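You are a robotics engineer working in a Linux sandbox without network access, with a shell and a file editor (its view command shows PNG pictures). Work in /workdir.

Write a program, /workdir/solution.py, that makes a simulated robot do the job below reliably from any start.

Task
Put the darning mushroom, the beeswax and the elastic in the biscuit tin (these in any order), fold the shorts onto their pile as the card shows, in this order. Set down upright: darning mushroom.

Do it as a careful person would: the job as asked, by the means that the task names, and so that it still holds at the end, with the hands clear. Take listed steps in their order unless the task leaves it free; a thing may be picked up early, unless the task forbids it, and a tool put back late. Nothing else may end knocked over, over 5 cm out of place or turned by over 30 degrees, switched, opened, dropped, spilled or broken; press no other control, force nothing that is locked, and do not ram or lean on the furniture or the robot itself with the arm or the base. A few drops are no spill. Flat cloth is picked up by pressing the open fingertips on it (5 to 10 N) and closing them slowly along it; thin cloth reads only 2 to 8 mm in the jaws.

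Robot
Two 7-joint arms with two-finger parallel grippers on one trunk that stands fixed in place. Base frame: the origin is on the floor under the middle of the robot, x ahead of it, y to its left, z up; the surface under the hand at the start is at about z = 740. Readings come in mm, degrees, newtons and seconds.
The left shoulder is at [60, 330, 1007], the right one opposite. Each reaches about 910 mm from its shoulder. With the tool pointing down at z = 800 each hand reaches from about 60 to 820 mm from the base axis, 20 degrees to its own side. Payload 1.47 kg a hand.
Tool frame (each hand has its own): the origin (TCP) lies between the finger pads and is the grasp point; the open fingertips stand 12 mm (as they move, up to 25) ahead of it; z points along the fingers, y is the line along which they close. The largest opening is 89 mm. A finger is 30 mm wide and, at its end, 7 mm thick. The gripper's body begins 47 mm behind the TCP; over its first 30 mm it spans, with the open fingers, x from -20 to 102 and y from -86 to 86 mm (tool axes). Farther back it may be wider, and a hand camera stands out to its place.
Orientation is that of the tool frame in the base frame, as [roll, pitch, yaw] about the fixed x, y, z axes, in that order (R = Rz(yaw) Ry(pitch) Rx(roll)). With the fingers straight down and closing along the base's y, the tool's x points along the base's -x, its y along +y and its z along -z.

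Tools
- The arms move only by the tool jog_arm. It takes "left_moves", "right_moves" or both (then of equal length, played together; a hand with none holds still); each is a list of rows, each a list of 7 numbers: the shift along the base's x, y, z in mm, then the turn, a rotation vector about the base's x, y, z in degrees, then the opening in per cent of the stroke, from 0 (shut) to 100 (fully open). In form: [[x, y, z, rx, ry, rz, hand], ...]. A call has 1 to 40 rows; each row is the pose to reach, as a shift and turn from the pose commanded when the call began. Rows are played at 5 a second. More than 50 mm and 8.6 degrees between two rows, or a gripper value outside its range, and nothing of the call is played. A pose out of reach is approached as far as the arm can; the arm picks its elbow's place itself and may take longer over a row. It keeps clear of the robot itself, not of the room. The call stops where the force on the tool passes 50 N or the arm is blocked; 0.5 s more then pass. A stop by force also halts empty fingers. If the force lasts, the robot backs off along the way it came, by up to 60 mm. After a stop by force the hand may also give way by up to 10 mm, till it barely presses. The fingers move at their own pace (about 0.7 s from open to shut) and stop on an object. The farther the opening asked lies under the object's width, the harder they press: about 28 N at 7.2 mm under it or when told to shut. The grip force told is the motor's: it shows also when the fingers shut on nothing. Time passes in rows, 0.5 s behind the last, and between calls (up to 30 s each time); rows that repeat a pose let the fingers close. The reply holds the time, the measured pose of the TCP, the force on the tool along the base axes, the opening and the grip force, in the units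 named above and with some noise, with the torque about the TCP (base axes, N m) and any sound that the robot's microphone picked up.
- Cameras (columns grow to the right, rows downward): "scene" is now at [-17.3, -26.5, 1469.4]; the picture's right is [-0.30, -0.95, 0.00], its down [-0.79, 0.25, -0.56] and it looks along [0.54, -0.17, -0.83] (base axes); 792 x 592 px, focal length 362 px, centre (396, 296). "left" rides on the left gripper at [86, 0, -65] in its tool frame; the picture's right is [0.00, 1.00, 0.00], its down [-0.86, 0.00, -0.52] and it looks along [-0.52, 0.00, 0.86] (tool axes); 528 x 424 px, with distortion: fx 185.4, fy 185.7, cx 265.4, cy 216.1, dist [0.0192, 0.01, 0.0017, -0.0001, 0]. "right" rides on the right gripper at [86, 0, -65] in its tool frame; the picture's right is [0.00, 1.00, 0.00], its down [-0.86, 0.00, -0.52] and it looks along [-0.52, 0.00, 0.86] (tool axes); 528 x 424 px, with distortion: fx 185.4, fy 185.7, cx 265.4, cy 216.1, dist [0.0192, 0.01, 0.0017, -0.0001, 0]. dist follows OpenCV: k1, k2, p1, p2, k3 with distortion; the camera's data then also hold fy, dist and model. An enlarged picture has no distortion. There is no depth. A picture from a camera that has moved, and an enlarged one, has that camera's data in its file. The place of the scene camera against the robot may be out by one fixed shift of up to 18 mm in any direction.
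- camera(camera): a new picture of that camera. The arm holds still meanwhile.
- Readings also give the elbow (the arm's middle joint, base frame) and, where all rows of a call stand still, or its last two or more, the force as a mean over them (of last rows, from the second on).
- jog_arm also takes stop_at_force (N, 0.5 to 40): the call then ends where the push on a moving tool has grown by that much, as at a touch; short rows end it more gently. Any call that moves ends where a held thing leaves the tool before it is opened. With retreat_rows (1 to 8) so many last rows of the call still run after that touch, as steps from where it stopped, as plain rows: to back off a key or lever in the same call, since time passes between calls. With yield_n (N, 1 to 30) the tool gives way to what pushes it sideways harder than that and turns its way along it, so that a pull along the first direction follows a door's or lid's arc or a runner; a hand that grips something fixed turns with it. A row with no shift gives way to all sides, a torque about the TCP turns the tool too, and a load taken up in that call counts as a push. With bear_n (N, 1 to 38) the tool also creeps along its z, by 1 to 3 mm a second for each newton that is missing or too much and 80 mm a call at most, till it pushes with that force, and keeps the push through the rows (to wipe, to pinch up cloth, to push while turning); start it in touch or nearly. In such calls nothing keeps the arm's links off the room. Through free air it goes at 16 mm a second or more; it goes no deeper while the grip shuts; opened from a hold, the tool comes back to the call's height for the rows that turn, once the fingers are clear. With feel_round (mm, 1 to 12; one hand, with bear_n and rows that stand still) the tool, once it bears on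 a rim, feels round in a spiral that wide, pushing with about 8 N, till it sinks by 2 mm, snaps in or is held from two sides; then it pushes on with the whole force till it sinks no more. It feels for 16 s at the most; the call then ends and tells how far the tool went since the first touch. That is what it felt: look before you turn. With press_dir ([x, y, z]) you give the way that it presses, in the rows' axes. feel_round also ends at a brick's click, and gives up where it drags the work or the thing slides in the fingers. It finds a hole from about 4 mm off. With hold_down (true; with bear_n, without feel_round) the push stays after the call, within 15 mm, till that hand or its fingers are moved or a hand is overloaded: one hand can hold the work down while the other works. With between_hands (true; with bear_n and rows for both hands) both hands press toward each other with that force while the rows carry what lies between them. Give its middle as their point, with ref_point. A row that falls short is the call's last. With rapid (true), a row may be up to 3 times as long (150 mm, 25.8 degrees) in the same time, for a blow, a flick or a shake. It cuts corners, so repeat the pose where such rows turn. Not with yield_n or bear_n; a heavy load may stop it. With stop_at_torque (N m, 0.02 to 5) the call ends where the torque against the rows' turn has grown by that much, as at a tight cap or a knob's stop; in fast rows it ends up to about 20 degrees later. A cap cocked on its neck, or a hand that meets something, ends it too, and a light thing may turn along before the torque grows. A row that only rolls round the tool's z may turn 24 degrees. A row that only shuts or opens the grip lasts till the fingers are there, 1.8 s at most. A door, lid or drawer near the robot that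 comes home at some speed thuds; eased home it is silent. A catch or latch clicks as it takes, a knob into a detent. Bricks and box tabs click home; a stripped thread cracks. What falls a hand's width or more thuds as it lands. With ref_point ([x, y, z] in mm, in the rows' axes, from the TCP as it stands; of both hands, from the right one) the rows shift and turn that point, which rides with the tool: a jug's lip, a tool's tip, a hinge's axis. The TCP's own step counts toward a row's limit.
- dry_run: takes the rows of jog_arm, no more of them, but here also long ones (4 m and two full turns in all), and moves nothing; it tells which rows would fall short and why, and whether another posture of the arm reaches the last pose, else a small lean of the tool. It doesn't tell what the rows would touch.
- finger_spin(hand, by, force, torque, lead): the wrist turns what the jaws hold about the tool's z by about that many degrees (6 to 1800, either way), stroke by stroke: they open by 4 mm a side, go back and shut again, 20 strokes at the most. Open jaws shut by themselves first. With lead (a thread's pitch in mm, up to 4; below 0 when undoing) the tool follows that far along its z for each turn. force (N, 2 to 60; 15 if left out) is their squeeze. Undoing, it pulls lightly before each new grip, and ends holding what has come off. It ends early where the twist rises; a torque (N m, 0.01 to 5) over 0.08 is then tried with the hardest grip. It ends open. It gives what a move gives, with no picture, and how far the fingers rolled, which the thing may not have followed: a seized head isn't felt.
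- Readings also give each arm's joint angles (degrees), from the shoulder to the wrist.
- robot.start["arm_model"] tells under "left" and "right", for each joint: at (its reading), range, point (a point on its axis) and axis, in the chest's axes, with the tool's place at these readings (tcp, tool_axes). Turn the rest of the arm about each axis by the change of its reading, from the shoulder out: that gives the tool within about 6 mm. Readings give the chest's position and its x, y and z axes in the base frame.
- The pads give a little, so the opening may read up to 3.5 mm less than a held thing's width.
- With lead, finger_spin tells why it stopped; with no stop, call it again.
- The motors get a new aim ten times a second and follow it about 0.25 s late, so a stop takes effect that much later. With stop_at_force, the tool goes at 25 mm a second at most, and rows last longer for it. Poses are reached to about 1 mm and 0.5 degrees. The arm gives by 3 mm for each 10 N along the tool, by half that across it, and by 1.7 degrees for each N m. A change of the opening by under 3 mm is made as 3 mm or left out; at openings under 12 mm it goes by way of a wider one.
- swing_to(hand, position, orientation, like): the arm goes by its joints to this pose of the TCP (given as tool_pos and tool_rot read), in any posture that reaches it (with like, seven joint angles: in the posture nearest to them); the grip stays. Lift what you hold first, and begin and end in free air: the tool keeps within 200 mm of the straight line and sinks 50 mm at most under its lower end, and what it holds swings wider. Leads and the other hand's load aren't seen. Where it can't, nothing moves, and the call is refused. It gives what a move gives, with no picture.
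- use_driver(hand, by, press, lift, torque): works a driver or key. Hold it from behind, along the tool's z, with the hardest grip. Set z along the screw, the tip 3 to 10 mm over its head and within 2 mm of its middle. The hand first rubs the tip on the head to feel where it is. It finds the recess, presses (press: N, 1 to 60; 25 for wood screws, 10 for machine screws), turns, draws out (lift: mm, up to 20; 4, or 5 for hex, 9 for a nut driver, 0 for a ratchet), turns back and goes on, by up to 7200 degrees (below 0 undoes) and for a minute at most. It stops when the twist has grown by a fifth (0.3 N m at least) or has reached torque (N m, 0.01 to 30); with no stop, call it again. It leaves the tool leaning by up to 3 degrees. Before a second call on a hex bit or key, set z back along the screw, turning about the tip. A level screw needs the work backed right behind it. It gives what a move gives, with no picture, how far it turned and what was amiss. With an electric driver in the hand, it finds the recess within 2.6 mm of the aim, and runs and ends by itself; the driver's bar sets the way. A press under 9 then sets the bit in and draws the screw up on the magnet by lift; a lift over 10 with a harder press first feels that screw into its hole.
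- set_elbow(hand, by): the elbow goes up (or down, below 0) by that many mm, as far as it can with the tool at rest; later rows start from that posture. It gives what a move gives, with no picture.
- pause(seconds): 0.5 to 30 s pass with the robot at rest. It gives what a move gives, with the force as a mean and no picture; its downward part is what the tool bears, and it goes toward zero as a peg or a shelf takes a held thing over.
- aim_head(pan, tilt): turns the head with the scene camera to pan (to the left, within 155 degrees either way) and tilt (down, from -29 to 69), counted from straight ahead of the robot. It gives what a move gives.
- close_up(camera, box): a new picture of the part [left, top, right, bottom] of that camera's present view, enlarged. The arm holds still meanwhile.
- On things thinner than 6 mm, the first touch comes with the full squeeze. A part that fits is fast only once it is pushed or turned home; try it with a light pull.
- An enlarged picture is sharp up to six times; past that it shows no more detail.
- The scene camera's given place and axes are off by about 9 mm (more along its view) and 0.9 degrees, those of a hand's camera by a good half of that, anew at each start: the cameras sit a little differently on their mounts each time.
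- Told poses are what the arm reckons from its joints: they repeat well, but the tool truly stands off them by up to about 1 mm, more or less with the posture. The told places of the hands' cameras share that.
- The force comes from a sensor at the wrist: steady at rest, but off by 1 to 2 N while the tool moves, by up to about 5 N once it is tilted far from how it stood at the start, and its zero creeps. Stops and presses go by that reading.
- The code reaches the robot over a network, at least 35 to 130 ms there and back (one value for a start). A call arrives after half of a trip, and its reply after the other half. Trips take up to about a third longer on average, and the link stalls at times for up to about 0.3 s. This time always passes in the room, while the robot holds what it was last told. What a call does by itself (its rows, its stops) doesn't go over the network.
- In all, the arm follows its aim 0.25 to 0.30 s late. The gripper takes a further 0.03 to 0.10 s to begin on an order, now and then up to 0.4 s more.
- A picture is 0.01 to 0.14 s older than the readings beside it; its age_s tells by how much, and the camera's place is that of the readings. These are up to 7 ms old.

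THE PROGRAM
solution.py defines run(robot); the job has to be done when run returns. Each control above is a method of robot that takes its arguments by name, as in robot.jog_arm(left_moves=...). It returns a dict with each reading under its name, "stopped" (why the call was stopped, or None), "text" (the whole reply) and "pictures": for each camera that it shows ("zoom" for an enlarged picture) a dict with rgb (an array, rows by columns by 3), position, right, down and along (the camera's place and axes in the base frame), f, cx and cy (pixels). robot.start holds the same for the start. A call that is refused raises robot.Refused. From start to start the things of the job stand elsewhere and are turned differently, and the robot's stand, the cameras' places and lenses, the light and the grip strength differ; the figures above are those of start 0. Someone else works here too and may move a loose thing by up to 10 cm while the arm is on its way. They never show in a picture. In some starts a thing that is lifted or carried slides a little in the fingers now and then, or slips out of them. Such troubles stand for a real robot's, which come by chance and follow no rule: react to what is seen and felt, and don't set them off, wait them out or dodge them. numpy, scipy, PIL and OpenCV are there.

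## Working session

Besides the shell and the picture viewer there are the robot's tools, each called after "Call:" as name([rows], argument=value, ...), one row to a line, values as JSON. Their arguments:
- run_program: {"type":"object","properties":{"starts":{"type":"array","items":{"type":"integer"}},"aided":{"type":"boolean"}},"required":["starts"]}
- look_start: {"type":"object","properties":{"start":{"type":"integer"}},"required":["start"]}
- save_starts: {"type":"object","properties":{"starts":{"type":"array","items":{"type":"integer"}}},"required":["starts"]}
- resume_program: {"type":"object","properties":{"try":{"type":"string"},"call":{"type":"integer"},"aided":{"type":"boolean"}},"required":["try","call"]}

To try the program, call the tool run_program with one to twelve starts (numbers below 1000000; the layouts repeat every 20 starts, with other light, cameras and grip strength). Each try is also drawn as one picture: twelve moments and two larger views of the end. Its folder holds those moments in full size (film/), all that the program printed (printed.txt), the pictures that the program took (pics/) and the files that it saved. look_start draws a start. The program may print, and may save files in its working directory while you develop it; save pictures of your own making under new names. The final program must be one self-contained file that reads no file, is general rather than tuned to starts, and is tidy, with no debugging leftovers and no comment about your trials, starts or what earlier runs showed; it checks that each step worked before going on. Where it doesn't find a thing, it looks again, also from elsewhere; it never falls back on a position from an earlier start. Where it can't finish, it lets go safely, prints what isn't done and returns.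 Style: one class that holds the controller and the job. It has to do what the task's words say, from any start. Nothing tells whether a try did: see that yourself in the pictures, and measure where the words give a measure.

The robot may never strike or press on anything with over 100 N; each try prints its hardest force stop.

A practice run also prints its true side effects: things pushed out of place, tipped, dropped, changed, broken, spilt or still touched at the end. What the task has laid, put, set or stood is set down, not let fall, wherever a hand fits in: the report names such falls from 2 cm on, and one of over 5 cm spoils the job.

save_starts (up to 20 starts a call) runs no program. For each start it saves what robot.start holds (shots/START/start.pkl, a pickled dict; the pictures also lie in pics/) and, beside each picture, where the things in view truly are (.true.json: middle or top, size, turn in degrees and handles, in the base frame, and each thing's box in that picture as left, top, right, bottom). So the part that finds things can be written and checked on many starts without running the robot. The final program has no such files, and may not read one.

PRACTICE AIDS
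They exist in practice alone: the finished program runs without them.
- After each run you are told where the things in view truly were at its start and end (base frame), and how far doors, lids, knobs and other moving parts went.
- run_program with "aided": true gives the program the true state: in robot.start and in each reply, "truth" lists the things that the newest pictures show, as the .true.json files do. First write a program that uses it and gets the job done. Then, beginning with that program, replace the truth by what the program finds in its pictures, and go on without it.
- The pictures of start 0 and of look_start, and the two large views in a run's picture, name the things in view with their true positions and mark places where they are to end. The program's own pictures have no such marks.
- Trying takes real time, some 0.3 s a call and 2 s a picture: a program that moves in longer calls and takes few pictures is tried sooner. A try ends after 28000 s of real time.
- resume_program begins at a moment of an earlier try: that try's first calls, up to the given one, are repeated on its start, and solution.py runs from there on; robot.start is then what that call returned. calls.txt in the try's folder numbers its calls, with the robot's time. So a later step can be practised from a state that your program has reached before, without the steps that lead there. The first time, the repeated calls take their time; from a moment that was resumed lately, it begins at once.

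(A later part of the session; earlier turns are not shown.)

Call:
run_program(starts=[321,341,322,342,330,350,323,343,329,349,337,357], aided=true)

```text
start 321: the program ran to its end; ended at 253 s after 136 calls; force stops 0; side effects: none; picture: runs/038_start321/film.png
truly, at the start (base frame, mm): darning mushroom middle [408.0, 166.0, 768.0], turned 1.0 degrees; biscuit tin top [529.0, 319.0, 744.0], turned 142.0 degrees; beeswax middle [580.0, 140.0, 750.0], turned 11.0 degrees; elastic middle [369.0, 298.0, 753.0], turned -14.0 degrees; red shorts middle [559.0, -130.0, 743.0], its own corners (two of the hem, then the upper outer ends) [[378.0, 110.0, 748.0], [378.0, -370.0, 748.0], [742.0, -278.0, 748.0], [741.0, 15.0, 752.0]], the middle of its top edge [742.0, -130.0, 742.0], 100% lying open; biscuit tin middle [529.0, 319.0, 757.0], turned 142.0 degrees
truly, at the end (base frame, mm): darning mushroom middle [556.0, 313.0, 772.0], turned 9.0 degrees; biscuit tin top [529.0, 319.0, 744.0], turned 142.0 degrees; beeswax middle [524.0, 364.0, 754.0], turned 142.0 degrees; elastic middle [495.0, 293.0, 756.0], turned -15.0 degrees; red shorts middle [589.0, -516.0, 781.0], its own corners (two of the hem, then the upper outer ends) [[636.0, -621.0, 772.0], [667.0, -623.0, 784.0], [705.0, -552.0, 775.0], [703.0, -543.0, 789.0]], the middle of its top edge [697.0, -408.0, 777.0], 31% lying open; biscuit tin middle [529.0, 319.0, 757.0], turned 142.0 degrees; folded red shorts middle [602.0, -535.0, 763.0], turned -85.0 degrees; folded red shorts middle [589.0, -548.0, 747.0], turned -88.0 degrees
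96 fold1 len 358 q 0.82 seam -11 ext 2 -244 364 -9 769.0
VARIANT {'lean1': 0}
101 pinch2 8.4; 102 hang0 8.0; 104 hang 60 18 8.0; 135 f3 ext [-215. -219.] [2. 5.] top 803.0 [[-78,-203,772],[-47,-208,784],[-2,-141,775],[-4,-132,789],[2,2,777]]

start 341: the program ran to its end; ended at 241 s after 136 calls; force stops 0; side effects: none; picture: runs/038_start341/film.png
truly, at the start (base frame, mm): darning mushroom middle [408.0, 166.0, 768.0], turned 1.0 degrees; biscuit tin top [529.0, 319.0, 744.0], turned 142.0 degrees; beeswax middle [580.0, 140.0, 750.0], turned 11.0 degrees; elastic middle [369.0, 298.0, 753.0], turned -14.0 degrees; red shorts middle [559.0, -130.0, 743.0], its own corners (two of the hem, then the upper outer ends) [[378.0, 110.0, 748.0], [378.0, -370.0, 748.0], [742.0, -278.0, 748.0], [741.0, 14.0, 752.0]], the middle of its top edge [742.0, -130.0, 742.0], 100% lying open; biscuit tin middle [529.0, 319.0, 757.0], turned 142.0 degrees
truly, at the end (base frame, mm): darning mushroom middle [566.0, 328.0, 772.0], turned 8.0 degrees; biscuit tin top [529.0, 319.0, 744.0], turned 142.0 degrees; beeswax middle [521.0, 365.0, 754.0], turned 142.0 degrees; elastic middle [497.0, 295.0, 756.0], turned -25.0 degrees; red shorts middle [589.0, -517.0, 780.0], its own corners (two of the hem, then the upper outer ends) [[641.0, -627.0, 772.0], [665.0, -626.0, 778.0], [704.0, -555.0, 775.0], [701.0, -546.0, 793.0]], the middle of its top edge [699.0, -411.0, 779.0], 32% lying open; biscuit tin middle [529.0, 319.0, 757.0], turned 142.0 degrees; folded red shorts middle [602.0, -535.0, 763.0], turned -85.0 degrees; folded red shorts middle [589.0, -548.0, 747.0], turned -88.0 degrees
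64 touch 10.0 17.6
96 fold1 len 359 q 0.85 seam -9 ext 2 -247 365 -7 770.0
VARIANT {'lean1': 0}
101 pinch2 8.0; 102 hang0 7.6; 104 hang 60 18 7.6; 135 f3 ext [-217. -221.] [4. 4.] top 805.0 [[-75,-211,772],[-51,-212,778],[-5,-146,775],[-7,-136,793],[4,-2,779]]

start 322: the program ran to its end; ended at 252 s after 135 calls; force stops 0; side effects: none; picture: runs/038_start322/film.png
truly, at the start (base frame, mm): darning mushroom middle [488.0, 239.0, 768.0], turned 158.0 degrees; biscuit tin top [695.0, 105.0, 744.0], turned -90.0 degrees; beeswax middle [434.0, -74.0, 750.0], turned -160.0 degrees; elastic middle [474.0, 158.0, 753.0], turned 10.0 degrees; red shorts middle [659.0, -280.0, 743.0], its own corners (two of the hem, then the upper outer ends) [[478.0, -40.0, 748.0], [478.0, -520.0, 748.0], [842.0, -428.0, 748.0], [841.0, -136.0, 752.0]], the middle of its top edge [842.0, -280.0, 742.0], 100% lying open; biscuit tin middle [695.0, 105.0, 757.0], turned -90.0 degrees
truly, at the end (base frame, mm): darning mushroom middle [675.0, 127.0, 772.0], turned -80.0 degrees; biscuit tin top [695.0, 105.0, 744.0], turned -90.0 degrees; beeswax middle [664.0, 73.0, 754.0], turned -91.0 degrees; elastic middle [734.0, 96.0, 756.0], turned 141.0 degrees; red shorts middle [711.0, -715.0, 783.0], its own corners (two of the hem, then the upper outer ends) [[742.0, -773.0, 772.0], [725.0, -848.0, 770.0], [780.0, -803.0, 775.0], [756.0, -812.0, 796.0]], the middle of its top edge [846.0, -709.0, 792.0], 30% lying open
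95 fold1 len 368 q 0.88 seam -6 ext 1 -245 373 -5 768.0
VARIANT {'lean1': 0}
100 pinch2 9.6; 101 hang0 7.5; 103 hang 0 46 6.7; 134 f3 ext [-225. -214.] [  7. -36.] top 803.0 [[-57,-138,772],[-36,-212,770],[-10,-146,775],[-26,-165,796],[1,-32,792]]

start 342: the program ran to its end; ended at 245 s after 136 calls; force stops 0; side effects: none; picture: runs/038_start342/film.png
truly, at the start (base frame, mm): darning mushroom middle [488.0, 239.0, 768.0], turned 158.0 degrees; biscuit tin top [695.0, 105.0, 744.0], turned -90.0 degrees; beeswax middle [434.0, -74.0, 750.0], turned -160.0 degrees; elastic middle [474.0, 158.0, 753.0], turned 10.0 degrees; red shorts middle [659.0, -280.0, 743.0], its own corners (two of the hem, then the upper outer ends) [[478.0, -40.0, 748.0], [478.0, -520.0, 748.0], [842.0, -428.0, 748.0], [841.0, -136.0, 752.0]], the middle of its top edge [842.0, -280.0, 742.0], 100% lying open; biscuit tin middle [695.0, 105.0, 757.0], turned -90.0 degrees
truly, at the end (base frame, mm): darning mushroom middle [670.0, 129.0, 772.0], turned -80.0 degrees; biscuit tin top [695.0, 105.0, 744.0], turned -90.0 degrees; beeswax middle [664.0, 72.0, 754.0], turned -90.0 degrees; elastic middle [733.0, 96.0, 756.0], turned 142.0 degrees; red shorts middle [714.0, -701.0, 784.0], its own corners (two of the hem, then the upper outer ends) [[735.0, -769.0, 772.0], [737.0, -793.0, 772.0], [799.0, -792.0, 775.0], [781.0, -788.0, 795.0]], the middle of its top edge [857.0, -675.0, 789.0], 29% lying open
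96 fold1 len 362 q 0.79 seam -8 ext 2 -245 367 -4 769.0
VARIANT {'lean1': 32}
101 pinch2 9.6; 102 hang0 7.5; 104 hang 0 48 7.2; 135 f3 ext [-217. -212.] [  3. -25.] top 802.0 [[-69,-157,772],[-58,-178,772],[-1,-154,775],[-19,-157,795],[8,-24,789]]

start 330: the program ran to its end; ended at 256 s after 146 calls; force stops 0; side effects: none; picture: runs/038_start330/film.png
truly, at the start (base frame, mm): darning mushroom middle [455.0, 72.0, 768.0], turned 166.0 degrees; biscuit tin top [645.0, 55.0, 744.0], turned -90.0 degrees; beeswax middle [415.0, 178.0, 750.0], turned -81.0 degrees; elastic middle [482.0, -42.0, 753.0], turned -82.0 degrees; red shorts middle [609.0, -330.0, 743.0], its own corners (two of the hem, then the upper outer ends) [[428.0, -90.0, 748.0], [428.0, -570.0, 748.0], [792.0, -478.0, 748.0], [791.0, -185.0, 752.0]], the middle of its top edge [792.0, -330.0, 742.0], 100% lying open; biscuit tin middle [645.0, 55.0, 757.0], turned -90.0 degrees; card middle [953.0, -467.0, 873.0], turned -91.0 degrees
truly, at the end (base frame, mm): darning mushroom middle [622.0, 79.0, 772.0], turned 130.0 degrees; biscuit tin top [645.0, 55.0, 744.0], turned -90.0 degrees; beeswax middle [614.0, 22.0, 754.0], turned -90.0 degrees; elastic middle [688.0, 44.0, 756.0], turned -113.0 degrees; red shorts middle [616.0, -703.0, 783.0], its own corners (two of the hem, then the upper outer ends) [[681.0, -752.0, 772.0], [701.0, -806.0, 760.0], [724.0, -732.0, 775.0], [710.0, -753.0, 790.0]], the middle of its top edge [717.0, -612.0, 788.0], 30% lying open; folded red shorts middle [624.0, -723.0, 763.0], turned -88.0 degrees; folded red shorts middle [610.0, -737.0, 747.0], turned -91.0 degrees
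REFUSED swing_to it found no way there; nothing moved
43 picked elastic None
105 fold1 len 367 q 0.94 seam -6 ext 1 -242 371 -4 769.0
VARIANT {'lean1': 0}
110 pinch2 9.2; 111 hang0 7.2; 113 hang 40 40 6.8; 144 f3 ext [-219. -221.] [-3.  4.] top 800.0 [[-54,-149,772],[-37,-204,760],[-10,-131,775],[-25,-152,790],[-11,-11,788]]

start 350: the program ran to its end; ended at 92 s after 69 calls; force stops 0; side effects: none; picture: runs/038_start350/film.png
truly, at the start (base frame, mm): darning mushroom middle [455.0, 72.0, 768.0], turned 166.0 degrees; biscuit tin top [645.0, 55.0, 744.0], turned -90.0 degrees; beeswax middle [415.0, 178.0, 750.0], turned -81.0 degrees; elastic middle [482.0, -42.0, 753.0], turned -82.0 degrees; red shorts middle [609.0, -330.0, 743.0], its own corners (two of the hem, then the upper outer ends) [[428.0, -90.0, 748.0], [428.0, -570.0, 748.0], [792.0, -478.0, 748.0], [791.0, -186.0, 752.0]], the middle of its top edge [792.0, -330.0, 742.0], 100% lying open; biscuit tin middle [645.0, 55.0, 757.0], turned -90.0 degrees
truly, at the end (base frame, mm): darning mushroom middle [455.0, 72.0, 768.0], turned 166.0 degrees; biscuit tin top [645.0, 55.0, 744.0], turned -90.0 degrees; beeswax middle [679.0, 86.0, 754.0], turned -90.0 degrees; elastic middle [482.0, -42.0, 753.0], turned -82.0 degrees; red shorts middle [609.0, -330.0, 743.0], its own corners (two of the hem, then the upper outer ends) [[428.0, -90.0, 748.0], [428.0, -570.0, 748.0], [792.0, -478.0, 748.0], [791.0, -186.0, 752.0]], the middle of its top edge [792.0, -330.0, 742.0], 100% lying open; biscuit tin middle [645.0, 55.0, 757.0], turned -90.0 degrees; folded red shorts middle [624.0, -723.0, 763.0], turned -88.0 degrees; folded red shorts middle [610.0, -737.0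, 747.0], turned -91.0 degrees
39 picked elastic None
44 picked elastic None
49 picked elastic None
54 picked elastic None
59 picked elastic None
64 picked elastic None
69 picked elastic None
FAILED the elastic did not get into the tin 69

start 323: the program ran to its end; ended at 248 s after 136 calls; force stops 0; side effects: none; picture: runs/038_start323/film.png
truly, at the start (base frame, mm): darning mushroom middle [308.0, 150.0, 768.0], turned 117.0 degrees; biscuit tin top [476.0, 252.0, 744.0], turned -118.0 degrees; beeswax middle [521.0, 90.0, 750.0], turned -172.0 degrees; elastic middle [309.0, 258.0, 753.0], turned 146.0 degrees; red shorts middle [509.0, -180.0, 743.0], its own corners (two of the hem, then the upper outer ends) [[328.0, 60.0, 748.0], [328.0, -420.0, 748.0], [692.0, -328.0, 748.0], [691.0, -36.0, 752.0]], the middle of its top edge [692.0, -180.0, 742.0], 100% lying open; biscuit tin middle [476.0, 252.0, 757.0], turned -118.0 degrees
truly, at the end (base frame, mm): darning mushroom middle [483.0, 277.0, 772.0], turned 145.0 degrees; biscuit tin top [476.0, 252.0, 744.0], turned -118.0 degrees; beeswax middle [433.0, 239.0, 754.0], turned -118.0 degrees; elastic middle [508.0, 222.0, 756.0], turned -116.0 degrees; red shorts middle [518.0, -581.0, 781.0], its own corners (two of the hem, then the upper outer ends) [[558.0, -700.0, 770.0], [582.0, -695.0, 765.0], [612.0, -646.0, 776.0], [613.0, -642.0, 787.0]], the middle of its top edge [641.0, -503.0, 776.0], 31% lying open; folded red shorts middle [521.0, -597.0, 763.0], turned -98.0 degrees; folded red shorts middle [507.0, -598.0, 747.0], turned -100.0 degrees; biscuit tin middle [476.0, 252.0, 757.0], turned -118.0 degrees
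96 fold1 len 359 q 0.83 seam -9 ext 2 -248 364 -6 769.0
VARIANT {'lean1': 0}
101 pinch2 8.8; 102 hang0 8.3; 104 hang 60 8 8.3; 135 f3 ext [-211. -223.] [2. 3.] top 798.0 [[-57,-212,770],[-34,-204,765],[-10,-152,776],[-10,-148,787],[0,-6,776]]

start 343: the program ran to its end; ended at 261 s after 136 calls; force stops 0; side effects: none; picture: runs/038_start343/film.png
truly, at the start (base frame, mm): darning mushroom middle [308.0, 150.0, 768.0], turned 117.0 degrees; biscuit tin top [476.0, 252.0, 744.0], turned -118.0 degrees; beeswax middle [521.0, 90.0, 750.0], turned -172.0 degrees; elastic middle [309.0, 258.0, 753.0], turned 146.0 degrees; red shorts middle [509.0, -180.0, 743.0], its own corners (two of the hem, then the upper outer ends) [[328.0, 60.0, 748.0], [328.0, -420.0, 748.0], [692.0, -328.0, 748.0], [691.0, -36.0, 752.0]], the middle of its top edge [692.0, -180.0, 742.0], 100% lying open; biscuit tin middle [476.0, 252.0, 757.0], turned -118.0 degrees
truly, at the end (base frame, mm): darning mushroom middle [464.0, 285.0, 772.0], turned -125.0 degrees; biscuit tin top [476.0, 252.0, 744.0], turned -118.0 degrees; beeswax middle [433.0, 238.0, 754.0], turned -118.0 degrees; elastic middle [504.0, 224.0, 756.0], turned -112.0 degrees; red shorts middle [511.0, -577.0, 780.0], its own corners (two of the hem, then the upper outer ends) [[551.0, -706.0, 771.0], [566.0, -705.0, 776.0], [608.0, -633.0, 774.0], [606.0, -636.0, 787.0]], the middle of its top edge [634.0, -497.0, 782.0], 31% lying open; folded red shorts middle [521.0, -597.0, 763.0], turned -98.0 degrees; folded red shorts middle [507.0, -598.0, 747.0], turned -100.0 degrees; biscuit tin middle [476.0, 252.0, 757.0], turned -118.0 degrees
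96 fold1 len 359 q 0.94 seam -8 ext 1 -235 365 -7 765.0
VARIANT {'lean1': 32}
101 pinch2 8.8; 102 hang0 8.4; 104 hang 60 32 8.4; 135 f3 ext [-214. -227.] [0. 7.] top 802.0 [[-62,-219,771],[-48,-216,776],[-15,-139,774],[-16,-143,787],[-5,-1,782]]

start 329: the program ran to its end; ended at 273 s after 136 calls; force stops 0; side effects: none; picture: runs/038_start329/film.png
truly, at the start (base frame, mm): darning mushroom middle [548.0, 212.0, 768.0], turned 148.0 degrees; biscuit tin top [695.0, 155.0, 744.0], turned -90.0 degrees; beeswax middle [496.0, 59.0, 750.0], turned -169.0 degrees; elastic middle [500.0, 123.0, 753.0], turned -38.0 degrees; red shorts middle [659.0, -230.0, 743.0], its own corners (two of the hem, then the upper outer ends) [[478.0, 10.0, 748.0], [478.0, -470.0, 748.0], [842.0, -378.0, 748.0], [841.0, -86.0, 752.0]], the middle of its top edge [842.0, -230.0, 742.0], 100% lying open; biscuit tin middle [695.0, 155.0, 757.0], turned -90.0 degrees
truly, at the end (base frame, mm): darning mushroom middle [714.0, 131.0, 772.0], turned -87.0 degrees; biscuit tin top [695.0, 155.0, 744.0], turned -90.0 degrees; beeswax middle [718.0, 187.0, 754.0], turned 180.0 degrees; elastic middle [652.0, 167.0, 756.0], turned 98.0 degrees; red shorts middle [670.0, -622.0, 782.0], its own corners (two of the hem, then the upper outer ends) [[718.0, -696.0, 772.0], [749.0, -726.0, 775.0], [784.0, -661.0, 775.0], [778.0, -644.0, 799.0]], the middle of its top edge [780.0, -517.0, 778.0], 30% lying open; folded red shorts middle [684.0, -640.0, 763.0], turned -86.0 degrees
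96 fold1 len 357 q 0.81 seam -11 ext 2 -242 362 -9 770.0
VARIANT {'lean1': 0}
101 pinch2 10.8; 102 hang0 10.0; 104 hang 35 40 8.0; 135 f3 ext [-215. -215.] [1. 1.] top 800.0 [[-74,-173,772],[-46,-206,775],[-5,-144,775],[-10,-127,799],[2,0,778]]

start 349: the program ran to its end; ended at 261 s after 136 calls; force stops 0; side effects: none; picture: runs/038_start349/film.png
truly, at the start (base frame, mm): darning mushroom middle [548.0, 212.0, 768.0], turned 148.0 degrees; biscuit tin top [695.0, 155.0, 744.0], turned -90.0 degrees; beeswax middle [496.0, 59.0, 750.0], turned -169.0 degrees; elastic middle [500.0, 123.0, 753.0], turned -38.0 degrees; red shorts middle [659.0, -230.0, 743.0], its own corners (two of the hem, then the upper outer ends) [[478.0, 10.0, 748.0], [478.0, -470.0, 748.0], [842.0, -378.0, 748.0], [841.0, -86.0, 752.0]], the middle of its top edge [842.0, -230.0, 742.0], 100% lying open; biscuit tin middle [695.0, 155.0, 757.0], turned -90.0 degrees
truly, at the end (base frame, mm): darning mushroom middle [664.0, 179.0, 772.0], turned -87.0 degrees; biscuit tin top [695.0, 155.0, 744.0], turned -90.0 degrees; beeswax middle [670.0, 126.0, 754.0], turned -180.0 degrees; elastic middle [729.0, 142.0, 756.0], turned 98.0 degrees; red shorts middle [678.0, -625.0, 783.0], its own corners (two of the hem, then the upper outer ends) [[732.0, -661.0, 772.0], [763.0, -686.0, 772.0], [792.0, -663.0, 775.0], [775.0, -649.0, 802.0]], the middle of its top edge [777.0, -517.0, 778.0], 29% lying open; folded red shorts middle [684.0, -640.0, 763.0], turned -86.0 degrees
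96 fold1 len 355 q 0.83 seam -6 ext 2 -241 360 -3 774.0
VARIANT {'lean1': 0}
101 pinch2 8.4; 102 hang0 6.0; 104 hang 35 40 6.0; 135 f3 ext [-212. -215.] [-2. -0.] top 803.0 [[-56,-139,772],[-28,-167,772],[2,-147,775],[-12,-131,802],[1,0,778]]

start 337: the program ran to its end; ended at 260 s after 142 calls; force stops 0; side effects: none; picture: runs/038_start337/film.png
truly, at the start (base frame, mm): darning mushroom middle [492.0, 324.0, 768.0], turned 0.0 degrees; biscuit tin top [545.0, 155.0, 744.0], turned -90.0 degrees; beeswax middle [368.0, 285.0, 750.0], turned 178.0 degrees; elastic middle [356.0, 171.0, 753.0], turned 140.0 degrees; red shorts middle [509.0, -230.0, 743.0], its own corners (two of the hem, then the upper outer ends) [[328.0, 10.0, 748.0], [328.0, -470.0, 748.0], [692.0, -378.0, 748.0], [691.0, -86.0, 752.0]], the middle of its top edge [692.0, -230.0, 742.0], 100% lying open; biscuit tin middle [545.0, 155.0, 757.0], turned -90.0 degrees; card middle [800.0, -105.0, 873.0], turned -89.0 degrees
truly, at the end (base frame, mm): darning mushroom middle [523.0, 173.0, 772.0], turned 111.0 degrees; biscuit tin top [545.0, 155.0, 744.0], turned -90.0 degrees; beeswax middle [517.0, 117.0, 754.0], turned 90.0 degrees; elastic middle [589.0, 142.0, 756.0], turned -82.0 degrees; red shorts middle [477.0, -631.0, 784.0], its own corners (two of the hem, then the upper outer ends) [[570.0, -656.0, 772.0], [600.0, -686.0, 764.0], [587.0, -613.0, 775.0], [584.0, -632.0, 789.0]], the middle of its top edge [525.0, -503.0, 786.0], 29% lying open; folded red shorts middle [491.0, -645.0, 763.0], turned -61.0 degrees; folded red shorts middle [471.0, -646.0, 747.0], turned -63.0 degrees
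39 picked elastic None
52 touch 3.2 43.2
101 fold1 len 365 q 0.94 seam -4 ext 2 -242 368 -2 769.0
VARIANT {'lean1': 32}
106 pinch2 9.6; 107 hang0 7.5; 109 hang 60 32 7.3; 141 f3 ext [-217. -224.] [-1. -2.] top 804.0 [[-45,-165,772],[-34,-206,764],[-9,-137,775],[-21,-152,789],[-8,-10,786]]

start 357: the program ran to its end; ended at 263 s after 137 calls; force stops 0; side effects: none; picture: runs/038_start357/film.png
truly, at the start (base frame, mm): darning mushroom middle [492.0, 324.0, 768.0], turned 0.0 degrees; biscuit tin top [545.0, 155.0, 744.0], turned -90.0 degrees; beeswax middle [368.0, 285.0, 750.0], turned 178.0 degrees; elastic middle [356.0, 171.0, 753.0], turned 140.0 degrees; red shorts middle [509.0, -230.0, 743.0], its own corners (two of the hem, then the upper outer ends) [[328.0, 10.0, 748.0], [328.0, -470.0, 748.0], [692.0, -378.0, 748.0], [691.0, -86.0, 752.0]], the middle of its top edge [692.0, -230.0, 742.0], 100% lying open; biscuit tin middle [545.0, 155.0, 757.0], turned -90.0 degrees; card middle [800.0, -105.0, 873.0], turned -89.0 degrees
truly, at the end (base frame, mm): darning mushroom middle [520.0, 178.0, 772.0], turned 111.0 degrees; biscuit tin top [545.0, 155.0, 744.0], turned -90.0 degrees; beeswax middle [514.0, 120.0, 754.0], turned 90.0 degrees; elastic middle [587.0, 143.0, 756.0], turned -81.0 degrees; red shorts middle [475.0, -639.0, 780.0], its own corners (two of the hem, then the upper outer ends) [[578.0, -719.0, 771.0], [594.0, -696.0, 773.0], [590.0, -639.0, 774.0], [590.0, -637.0, 789.0]], the middle of its top edge [538.0, -506.0, 781.0], 31% lying open; folded red shorts middle [491.0, -645.0, 763.0], turned -61.0 degrees; folded red shorts middle [471.0, -646.0, 747.0], turned -63.0 degrees
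96 fold1 len 361 q 0.87 seam -7 ext 2 -240 366 -5 768.0
VARIANT {'lean1': 0}
101 pinch2 12.0; 102 hang0 10.1; 104 hang 60 0 9.2; 136 f3 ext [-219. -232.] [3. 2.] top 798.0 [[-68,-224,771],[-43,-212,773],[-18,-160,774],[-17,-159,789],[1,-19,781]]
```

```bash
cd /workdir && ls && ls src dev && wc -l src/*.py dev/*.py && cat src/00_head.py src/10_motion.py
```

```text
__pycache__
dev
pics
runs
shots
solution.py
src
start0
view
dev:
devjob.py
f1.py
hs.py
lib.py
mk.sh
mk2.sh
mm.py
mont.py
off.py
old_50.py
old_55.py
old_55s.py
ortho.py
ov.py
pick.py
r_all.py
r_f1.py
r_f2.py
r_sv.py
slots
t_cal.py
tab.py
v12.sh
vf.py

src:
00_head.py
10_motion.py
20_vision.py
25_calib.py
30_survey.py
35_things.py
40_stow.py
50_fold.py
55_pile.py
x_survey.py
   56 src/00_head.py
  161 src/10_motion.py
  100 src/20_vision.py
   66 src/25_calib.py
   24 src/30_survey.py
   89 src/35_things.py
  148 src/40_stow.py
  117 src/50_fold.py
   82 src/55_pile.py
   24 src/x_survey.py
   76 dev/devjob.py
   25 dev/f1.py
   29 dev/hs.py
  112 dev/lib.py
   10 dev/mm.py
   13 dev/mont.py
   31 dev/off.py
  132 dev/old_50.py
   66 dev/old_55.py
   70 dev/old_55s.py
   18 dev/ortho.py
   13 dev/ov.py
   11 dev/pick.py
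   29 dev/r_all.py
    7 dev/r_f1.py
   16 dev/r_f2.py
   13 dev/r_sv.py
   21 dev/t_cal.py
   12 dev/tab.py
   14 dev/vf.py
 1585 total
"""Put the mending things in the biscuit tin, then fold the shorts onto their pile."""
import cv2
import numpy as np
from scipy.ndimage import map_coordinates
from scipy.optimize import least_squares, minimize
from scipy.spatial.transform import Rotation


class Job:
    """Controller and job. Lengths are mm and angles degrees, in the base frame.

    A hand's pose is [x, y, z, yaw, lean_x, lean_y]: the tool points down, is turned by yaw,
    and its fingertips lean toward (lean_x, lean_y) by that vector's length.
    A frame on the table is [x, y, yaw]; on the shorts its origin is the middle of the hem
    line, u runs to the waistband and v to their left.
    """

    class Failed(Exception):
        """A step that could not be done."""

    SIDE = {"left": 1, "right": -1}
    SHOULDER = {"left": np.array([60.0, 330.0, 1007.0]), "right": np.array([60.0, -330.0, 1007.0])}
    REST = {"left": (310, 470, 1010, 60, 0, 0), "right": (310, -600, 1010, -75, 0, 0)}
    SEARCH = ((480, 150), (480, 420), (680, 250), (420, -120))
    DOWN = np.diag([-1.0, 1.0, -1.0])
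    STROKE = 88.8
    TIP = 23.0                      # nearly shut fingertips ahead of the TCP
    TABLE = 740.0
    PILE_TOP = 768.0
    TIN = np.array([160.0, 140.0])
    TIN_HEIGHT = 35.0
    TIN_FLOOR = 744.0
    HOVER = 840.0                   # the TCP with the fingertips clear of all that stands on the table
    # half: the base as a rounded box (half sides, radius); width: in the jaws;
    # tips: the fingertips' height over the base; home: the place in the tin's frame
    THINGS = {"beeswax": {"half": (18, 12, 2), "width": 28, "tips": 5, "home": (33, 34)},
              "elastic": {"half": (0, 0, 22), "width": 44, "tips": 6, "home": (-42, 12)},
              "darning mushroom": {"half": (0, 0, 27.5), "width": 18, "tips": 29, "home": (25, -26)}}
    MAP_ORIGIN = np.array([150.0, -1100.0])     # top views: one pixel a mm, columns along x
    MAP_SIZE = (900, 1750)

    def __init__(self, robot):
        self.robot = robot
        self.state = robot.start
        self.grip = {hand: 100.0 for hand in self.SIDE}
        self.head_view = robot.start["pictures"]["scene"]
        self.lens = dict(robot.start["pictures"])
        self.mount = {}
        for hand in self.SIDE:
            picture, axes = self.lens[hand], self.tool_axes(hand)
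            self.mount[hand] = (axes.T @ (picture["position"] - self.tcp(hand)),
                                axes.T @ self.picture_axes(picture))
        self.camera_error = {camera: np.zeros(6) for camera in self.lens}
        self.places = {}
        self.undone = []

    # ------------------------------------------------------------------ geometry

    @staticmethod
    def heading(angle):
        return np.array([np.cos(np.radians(angle)), np.sin(np.radians(angle))])

    @staticmethod
    def bearing(vector):
        return np.degrees(np.arctan2(vector[1], vector[0]))

    @classmethod
    def to_base(cls, frame, points):
        axes = np.array([cls.heading(frame[2]), cls.heading(frame[2] + 90)])
        return np.asarray(frame[:2], float) + np.asarray(points, float) @ axes

    @classmethod
    def to_frame(cls, frame, points):
        axes = np.array([cls.heading(frame[2]), cls.heading(frame[2] + 90)])
        return (np.asarray(points, float) - np.asarray(frame[:2], float)) @ axes.T

    @classmethod
    def axes_of(cls, pose):
        lean = Rotation.from_rotvec([pose[5], -pose[4], 0], degrees=True)
        return (lean * Rotation.from_euler("z", pose[3], degrees=True)).as_matrix() @ cls.DOWN

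    @classmethod
    def tip_pose(cls, xy, z, yaw, lean=(0, 0)):
        """The pose that puts the fingertips, rather than the TCP, at the given place."""
        pose = np.array([*xy, z, yaw, *lean], float)
        pose[:3] -= cls.TIP * cls.axes_of(pose)[:, 2]
        return pose

    @staticmethod
    def at_height(pose, z):
        return np.array([pose[0], pose[1], z, *pose[3:]], float)

    def azimuth(self, hand, point):
        return self.bearing(np.asarray(point[:2], float) - self.SHOULDER[hand][:2])

    def wrist_yaw(self, hand, point, yaw, period=180):
        """The equivalent of yaw that keeps the last joint clear of its end at that point."""
        side, azimuth = self.SIDE[hand], self.azimuth(hand, point)
        return azimuth + side * (20 + (side * (yaw - azimuth) - 20) % period)

    def reach_left(self, hand, pose):
        """How much farther the arm could stretch at this pose."""
        along = self.axes_of(pose)[:, 2]
        to_flange = np.asarray(pose[:3], float) - 247 * along - self.SHOULDER[hand]
        axial = to_flange @ along
        return 649 - np.hypot(axial, np.linalg.norm(to_flange - axial * along) - 76)

    def lean_to_reach(self, hand, pose, direction=None, spare=25):
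        """The least lean toward direction (else away from the shoulder) that reaches the pose."""
        toward = self.heading(self.azimuth(hand, pose) if direction is None else direction)
        for angle in range(0, 46, 3):
            if self.reach_left(hand, [*pose[:4], *(angle * toward)]) >= spare:
                break
        return angle * toward

    # ------------------------------------------------------------------ motion

    def tcp(self, hand):
        return np.array(self.state[hand + "_tool_pos"], float)

    def tool_axes(self, hand):
        return Rotation.from_euler("xyz", self.state[hand + "_tool_rot"], degrees=True).as_matrix()

    def opening(self, hand):
        return self.state[hand + "_opening"]

    def pose(self, hand):
        place, axes = self.tcp(hand), self.tool_axes(hand)
        along = axes[:, 2]
        lean = np.degrees(np.arccos(min(1.0, -along[2]))) * self.heading(self.bearing(along))
        yaw = self.bearing((self.axes_of([0, 0, 0, 0, *lean]) @ self.DOWN).T @ -axes[:, 0])
        near = self.azimuth(hand, place) + self.SIDE[hand] * (self.state[hand + "_joint angles"][6] + 180)
        return np.array([*place, near + (yaw - near + 180) % 360 - 180, *lean])

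    def arrived(self, hand, pose):
        turn = Rotation.from_matrix(self.axes_of(pose) @ self.tool_axes(hand).T).magnitude()
        return np.linalg.norm(self.tcp(hand) - pose[:3]) < 14 and np.degrees(turn) < 5

    def rows(self, hand, poses, grips):
        place, axes = self.tcp(hand), self.tool_axes(hand)
        return [[*(pose[:3] - place).tolist(),
                 *Rotation.from_matrix(self.axes_of(pose) @ axes.T).as_rotvec(degrees=True).tolist(),
                 float(grip)] for pose, grip in zip(poses, grips)]

    def move(self, ways, step=40, **options):
        """Lead the hands together through {hand: poses}. Tells whether all of them arrived."""
        ways = {hand: np.vstack([self.pose(hand), way]) for hand, way in ways.items()}
        legs = np.max([np.maximum(np.linalg.norm(np.diff(way[:, :3], axis=0), axis=1) / step,
                                  np.linalg.norm(np.diff(way[:, 3:], axis=0), axis=1) / 7.5)
                       for way in ways.values()], axis=0)
        knots = np.concatenate([[0], np.cumsum(np.maximum(1, np.ceil(legs)))])
        ticks = np.arange(1, knots[-1] + 1)
        paths = {hand: np.column_stack([np.interp(ticks, knots, column) for column in way.T])
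                 for hand, way in ways.items()}
        first = 0
        while first < len(ticks):
            turns = np.max([np.linalg.norm(path[first:first + 40, 3:] - path[first, 3:], axis=1)
                            for path in paths.values()], axis=0)
            last = first + int(np.argmax(np.append(turns > 150, True)))
            self.state = self.robot.jog_arm(
                **{hand + "_moves": self.rows(hand, path[first:last], [self.grip[hand]] * 40)
                   for hand, path in paths.items()}, **options)
            if (self.state["stopped"] or "out of reach" in self.state["text"]
                    or not all(self.arrived(hand, path[last - 1]) for hand, path in paths.items())):
                return False
            first = last
        return True

    def go(self, hand, *poses, step=40):
        """Move one hand through free air. A stop that isn't by force is only a pause."""
        if self.move({hand: poses}, step):
            return
        blocked = np.linalg.norm(self.state[hand + "_contact_force"]) > 15
        if blocked or not (self.state["stopped"] and self.move({hand: poses[-1:]}, step)):
            raise self.Failed(f"the {hand} hand did not get to {np.round(poses[-1][:3])}")

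    def swing(self, hand, pose, elbow_out=False):
        """Go to a pose high over the table, with the elbow up (or out) and the wrist unwound."""
        side, azimuth = self.SIDE[hand], self.azimuth(hand, pose)
        posture = [-side * azimuth, 10, 0, 110, 0, 60, side * (pose[3] - azimuth) - 180]
        if elbow_out:
            posture[:3] = posture[0] - 85, 40, 85 * side
        orientation = Rotation.from_matrix(self.axes_of(pose)).as_euler("xyz", degrees=True)
        try:
            self.state = self.robot.swing_to(hand=hand, position=[float(c) for c in pose[:3]],
                                             orientation=orientation.tolist(),
                                             like=[float(a) for a in posture])
        except self.robot.Refused:
            self.go(hand, np.array(pose, float))

    def rise(self, hand, z):
        pose = self.pose(hand)
        if pose[2] < z - 5:
            self.move({hand: [self.at_height(pose, z)]})
        if self.state["stopped"] and self.tcp(hand)[2] < z - 5:
            self.move({hand: [self.at_height(pose, z)]})

    def rest(self, hand):
        if not self.arrived(hand, np.array(self.REST[hand], float)):
            self.rise(hand, self.TABLE + 200)
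            self.swing(hand, self.REST[hand])

    def set_fingers(self, widths, rows=1, **options):
        """Open or shut the hands {hand: width} where they stand, evenly over so many rows."""
        moves = {}
        for hand, width in widths.items():
            target = float(np.clip(100 * width / self.STROKE, 0, 100))
            grips = np.linspace(self.grip[hand], target, rows + 1)[1:].tolist() + [target]
            moves[hand + "_moves"] = [[0.0] * 6 + [grip] for grip in grips]
            self.grip[hand] = target
        self.state = self.robot.jog_arm(**moves, **options)

    def touch_down(self, hand, z, force=3, step=5):
        """Lower the hand toward the height z until it touches. Tells whether it did."""
        self.move({hand: [self.at_height(self.pose(hand), z)]}, step, stop_at_force=force)
        return bool(self.state["stopped"])
```

```bash
cd /workdir && cat src/20_vision.py src/25_calib.py src/30_survey.py
```

```text
    # ------------------------------------------------------------------ cameras

    @staticmethod
    def picture_axes(picture):
        return np.column_stack([picture["right"], picture["down"], picture["along"]])

    def projection(self, view, error=None):
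        """The 3 x 4 matrix of an undistorted view, corrected by its camera's mounting error."""
        error = self.camera_error[view["camera"]] if error is None else error
        axes = self.picture_axes(view)
        place = view["position"] + axes @ error[:3]
        axes = axes @ Rotation.from_rotvec(error[3:], degrees=True).as_matrix()
        lens = np.array([[view["f"], 0, view["cx"] - 0.5], [0, view["f"], view["cy"] - 0.5], [0, 0, 1]])
        return lens @ np.column_stack([axes.T, -axes.T @ place])

    def project(self, view, points, error=None):
        matrix = self.projection(view, error)
        image = np.asarray(points, float) @ matrix[:, :3].T + matrix[:, 3]
        return image[..., :2] / np.maximum(image[..., 2:], 1e-3)

    def look(self, camera, xy, radius):
        """An enlarged view of the table round xy."""
        lens = dict(self.lens[camera], camera=camera)
        if camera in self.mount:
            axes = self.tool_axes(camera)
            lens["position"] = self.tcp(camera) + axes @ self.mount[camera][0]
            lens["right"], lens["down"], lens["along"] = (axes @ self.mount[camera][1]).T
        rim = [[*(xy + radius * self.heading(angle)), z]
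               for angle in range(0, 360, 20) for z in (self.TABLE, self.TABLE + 40)]
        pixels, size = self.project(lens, rim), np.array(lens["rgb"].shape[1::-1])
        low = np.clip(pixels.min(axis=0), 0, size - 40)
        high = np.clip(pixels.max(axis=0), low + 40, size)
        reply = self.robot.close_up(camera=camera, box=[int(edge) for edge in (*low, *high)])
        view = dict(reply["pictures"]["zoom"], camera=camera)
        self.balance(view, xy, radius)
        return view

    def look_from_above(self, hand, xy, radius, height, turn=35):
        """Bring the hand's camera over xy, as near as the arm allows, and look.

        The hand is turned inward by turn from the direction in which the arm points.
        """
        yaw = self.azimuth(hand, xy) + self.SIDE[hand] * turn
        camera = np.append(xy - 0.1 * height * self.heading(yaw), self.TABLE + height)
        for lean in range(-16, 17, 4):
            pose = np.array([0, 0, 0, yaw, *(lean * self.heading(yaw))])
            pose[:3] = camera - self.axes_of(pose) @ self.mount[hand][0]
            if self.reach_left(hand, pose) >= 25:
                break
            camera[:2] -= 22 * self.heading(self.azimuth(hand, xy))
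        while self.reach_left(hand, pose) < 25:
            pose[:2] -= 10 * self.heading(self.azimuth(hand, pose))
        self.rise(hand, min(pose[2], self.TABLE + 170))
        self.swing(hand, pose)
        return self.look(hand, xy, radius)

    def top_view(self, view, z, image=None):
        """The view as seen from straight above, true to scale at the height z."""
        matrix = self.projection(view)
        plane = np.column_stack([matrix[:, 0], matrix[:, 1], matrix @ [*self.MAP_ORIGIN, z, 1]])
        top = cv2.warpPerspective(view["colour"] if image is None else image, plane, self.MAP_SIZE,
                                  flags=cv2.INTER_LINEAR | cv2.WARP_INVERSE_MAP)
        depth = np.add.outer(plane[2, 1] * np.arange(self.MAP_SIZE[1]), plane[2, 0] * np.arange(self.MAP_SIZE[0]))
        top[depth + plane[2, 2] < 1] = 0
        return top

    def disc(self, xy, radius):
        mask = np.zeros(self.MAP_SIZE[::-1], np.uint8)
        cv2.circle(mask, [int(c) for c in xy - self.MAP_ORIGIN], int(radius), 1, -1)
        return mask > 0

    def balance(self, view, xy, radius):
        """Give the view its colours relative to the table top's, which becomes (1, 1, 1)."""
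        rgb = cv2.GaussianBlur(np.asarray(view["rgb"], np.float32), (0, 0), 0.7)
        samples = self.top_view(view, self.TABLE, rgb)[self.disc(xy, radius)][::7]
        samples = samples[samples[:, 1] > 0]
        if len(samples) < 100:
            samples = rgb.reshape(-1, 3)
        bright = samples[samples[:, 1] >= 0.7 * np.percentile(samples[:, 1], 90)]
        view["colour"] = rgb / np.maximum(np.median(bright, axis=0), 1)

    @staticmethod
    def redness(colour):
        """1 on the red cloth, 0 on the table."""
        red, green, blue = np.moveaxis(colour, -1, 0)
        level = np.clip(((red - green) / (red + green + 0.05) - 0.1) / 0.2, 0, 1)
        return level * (blue > 0.95 * green)

    def blobs(self, mask, least):
        """Outlines (base xy) of a top view mask's patches of at least that area, largest first."""
        mask = cv2.morphologyEx(mask.astype(np.uint8), cv2.MORPH_OPEN, np.ones((3, 3), np.uint8))
        contours = cv2.findContours(mask, cv2.RETR_EXTERNAL, cv2.CHAIN_APPROX_NONE)[0]
        contours = sorted((c for c in contours if cv2.contourArea(c) >= least), key=cv2.contourArea, reverse=True)
        return [(c[:, 0] + self.MAP_ORIGIN).astype(np.float32) for c in contours]

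    @staticmethod
    def centroid(outline):
        moments = cv2.moments(np.asarray(outline, np.float32))
        return np.array([moments["m10"], moments["m01"]]) / moments["m00"]

    def fit_cameras(self, views, marks):
        """Find each camera's mounting error from the cloth corners that the views share.

        The marks are corners in the top view of the first view.
        """
        z, half, search = self.TABLE + 4, 22, 45
        tops = [self.top_view(view, z, self.redness(view["colour"]) + 1) for view in views]
        sightings = []
        for index, mark in enumerate(marks):
            column, row = (mark - self.MAP_ORIGIN).astype(int)
            patch = cv2.getRectSubPix(tops[0], (2 * half + 1,) * 2, (float(column), float(row)))
            for view, top in zip(views, tops):
                window = cv2.getRectSubPix(top, (2 * (half + search) + 1,) * 2, (float(column), float(row)))
                misfit, _, place, _ = cv2.minMaxLoc(cv2.matchTemplate(window, patch, cv2.TM_SQDIFF))
                if misfit < 0.025 * patch.size:
                    sightings.append((index, view, self.project(view, [*(mark + place - search), z])))
        cameras = list(self.camera_error)
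        spread = np.array([[14] * 3 + [0.8] * 3 if camera == "scene" else [4] * 3 + [0.45] * 3
                           for camera in cameras])

        def misfits(unknown):
            errors, points = unknown[:18].reshape(3, 6), unknown[18:].reshape(-1, 3)
            terms = [(errors / spread).ravel(), (points[:, 2] - z) / 1.5, (points[:, :2] - marks).ravel() / 100]
            for index, view, pixel in sightings:
                seen = self.project(view, points[index], errors[cameras.index(view["camera"])])
                distance = (points[index] - view["position"]) @ view["along"]
                terms.append((seen - pixel) * distance / view["f"] / 0.8)
            return np.concatenate(terms)

        start = np.concatenate([np.zeros(18), np.column_stack([marks, np.full(len(marks), z)]).ravel()])
        solution = least_squares(misfits, start, loss="soft_l1", f_scale=2.0, max_nfev=40).x
        for camera, error in zip(cameras, solution[:18].reshape(3, 6)):
            if sum(view["camera"] == camera for _, view, _ in sightings) >= 4:
                self.camera_error[camera] = error
        return sightings, misfits(solution)

    def garment_frame(self, outline):
        """The frame of spread-out shorts, and their outline in it."""
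        corners = cv2.boxPoints(cv2.minAreaRect(outline))
        sides = sorted(zip(corners, np.roll(corners, -1, axis=0)), key=lambda s: -np.linalg.norm(s[1] - s[0]))

        def gap(side):
            return -sum(cv2.pointPolygonTest(outline, corner.tolist(), True) for corner in side)

        first, second = min(sides[:2], key=gap)
        middle = (first + second) / 2
        frame = np.array([*middle, self.bearing(corners.mean(axis=0) - middle)])
        for _ in range(2):
            shape = self.to_frame(frame, outline)
            hem = shape[(shape[:, 0] < 12) & (abs(shape[:, 1]) > 60) & (abs(shape[:, 1]) < 0.85 * shape[:, 1].max())]
            slope, offset = np.polyfit(hem[:, 1], hem[:, 0], 1)
            sideways = self.centroid(shape)[1]
            frame = np.array([*self.to_base(frame, [offset, sideways]), frame[2] - np.degrees(np.arctan(slope))])
        return frame, self.to_frame(frame, outline)

    def leg_marks(self, outline):
        """The hems' corners, the crotch and the outer bends of the legs."""
        frame, shape = self.garment_frame(outline)
        marks = []
        for side in (1, -1):
            u, v = shape[:, 0], side * shape[:, 1]
            marks += [np.argmax(v - u), np.argmin(np.where(v > 0, u + v, np.inf)),
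                      np.argmax(np.where(u < 0.45 * u.max(), v + 0.4 * u, -np.inf))]
        marks.append(np.argmax(np.where((abs(v) < 30) & (u < 0.7 * u.max()), u, -np.inf)))
        return outline[marks].astype(float)

    def cloth_outlines(self, view, z):
        return self.blobs(self.redness(self.top_view(view, z)) > 0.5, 15000)

    def cloth_near(self, view, xy, z):
        """The outline of the red cloth at or nearest to xy."""
        outlines = self.cloth_outlines(view, z)
        if not outlines:
            raise self.Failed("no cloth in sight where it should be")
        return max(outlines, key=lambda outline: cv2.pointPolygonTest(outline, np.asarray(xy).tolist(), True))

    def calibrate(self):
        """Look at the spread shorts with all three cameras and bring these into agreement."""
        for hand in self.SIDE:
            self.rest(hand)
        middle = self.centroid(self.cloth_outlines(self.look("scene", np.array([580.0, -200.0]), 650), self.TABLE)[0])
        views = [self.look("scene", middle, 340)]
        marks = self.leg_marks(self.cloth_near(views[0], middle, self.TABLE + 4))
        for hand in self.SIDE:
            for height, turn in ((380, 40), (290, 150)):
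                views.append(self.look_from_above(hand, marks.mean(axis=0), 270, height, turn))
            self.rest(hand)
        self.fit_cameras(views, marks)
        return middle
```

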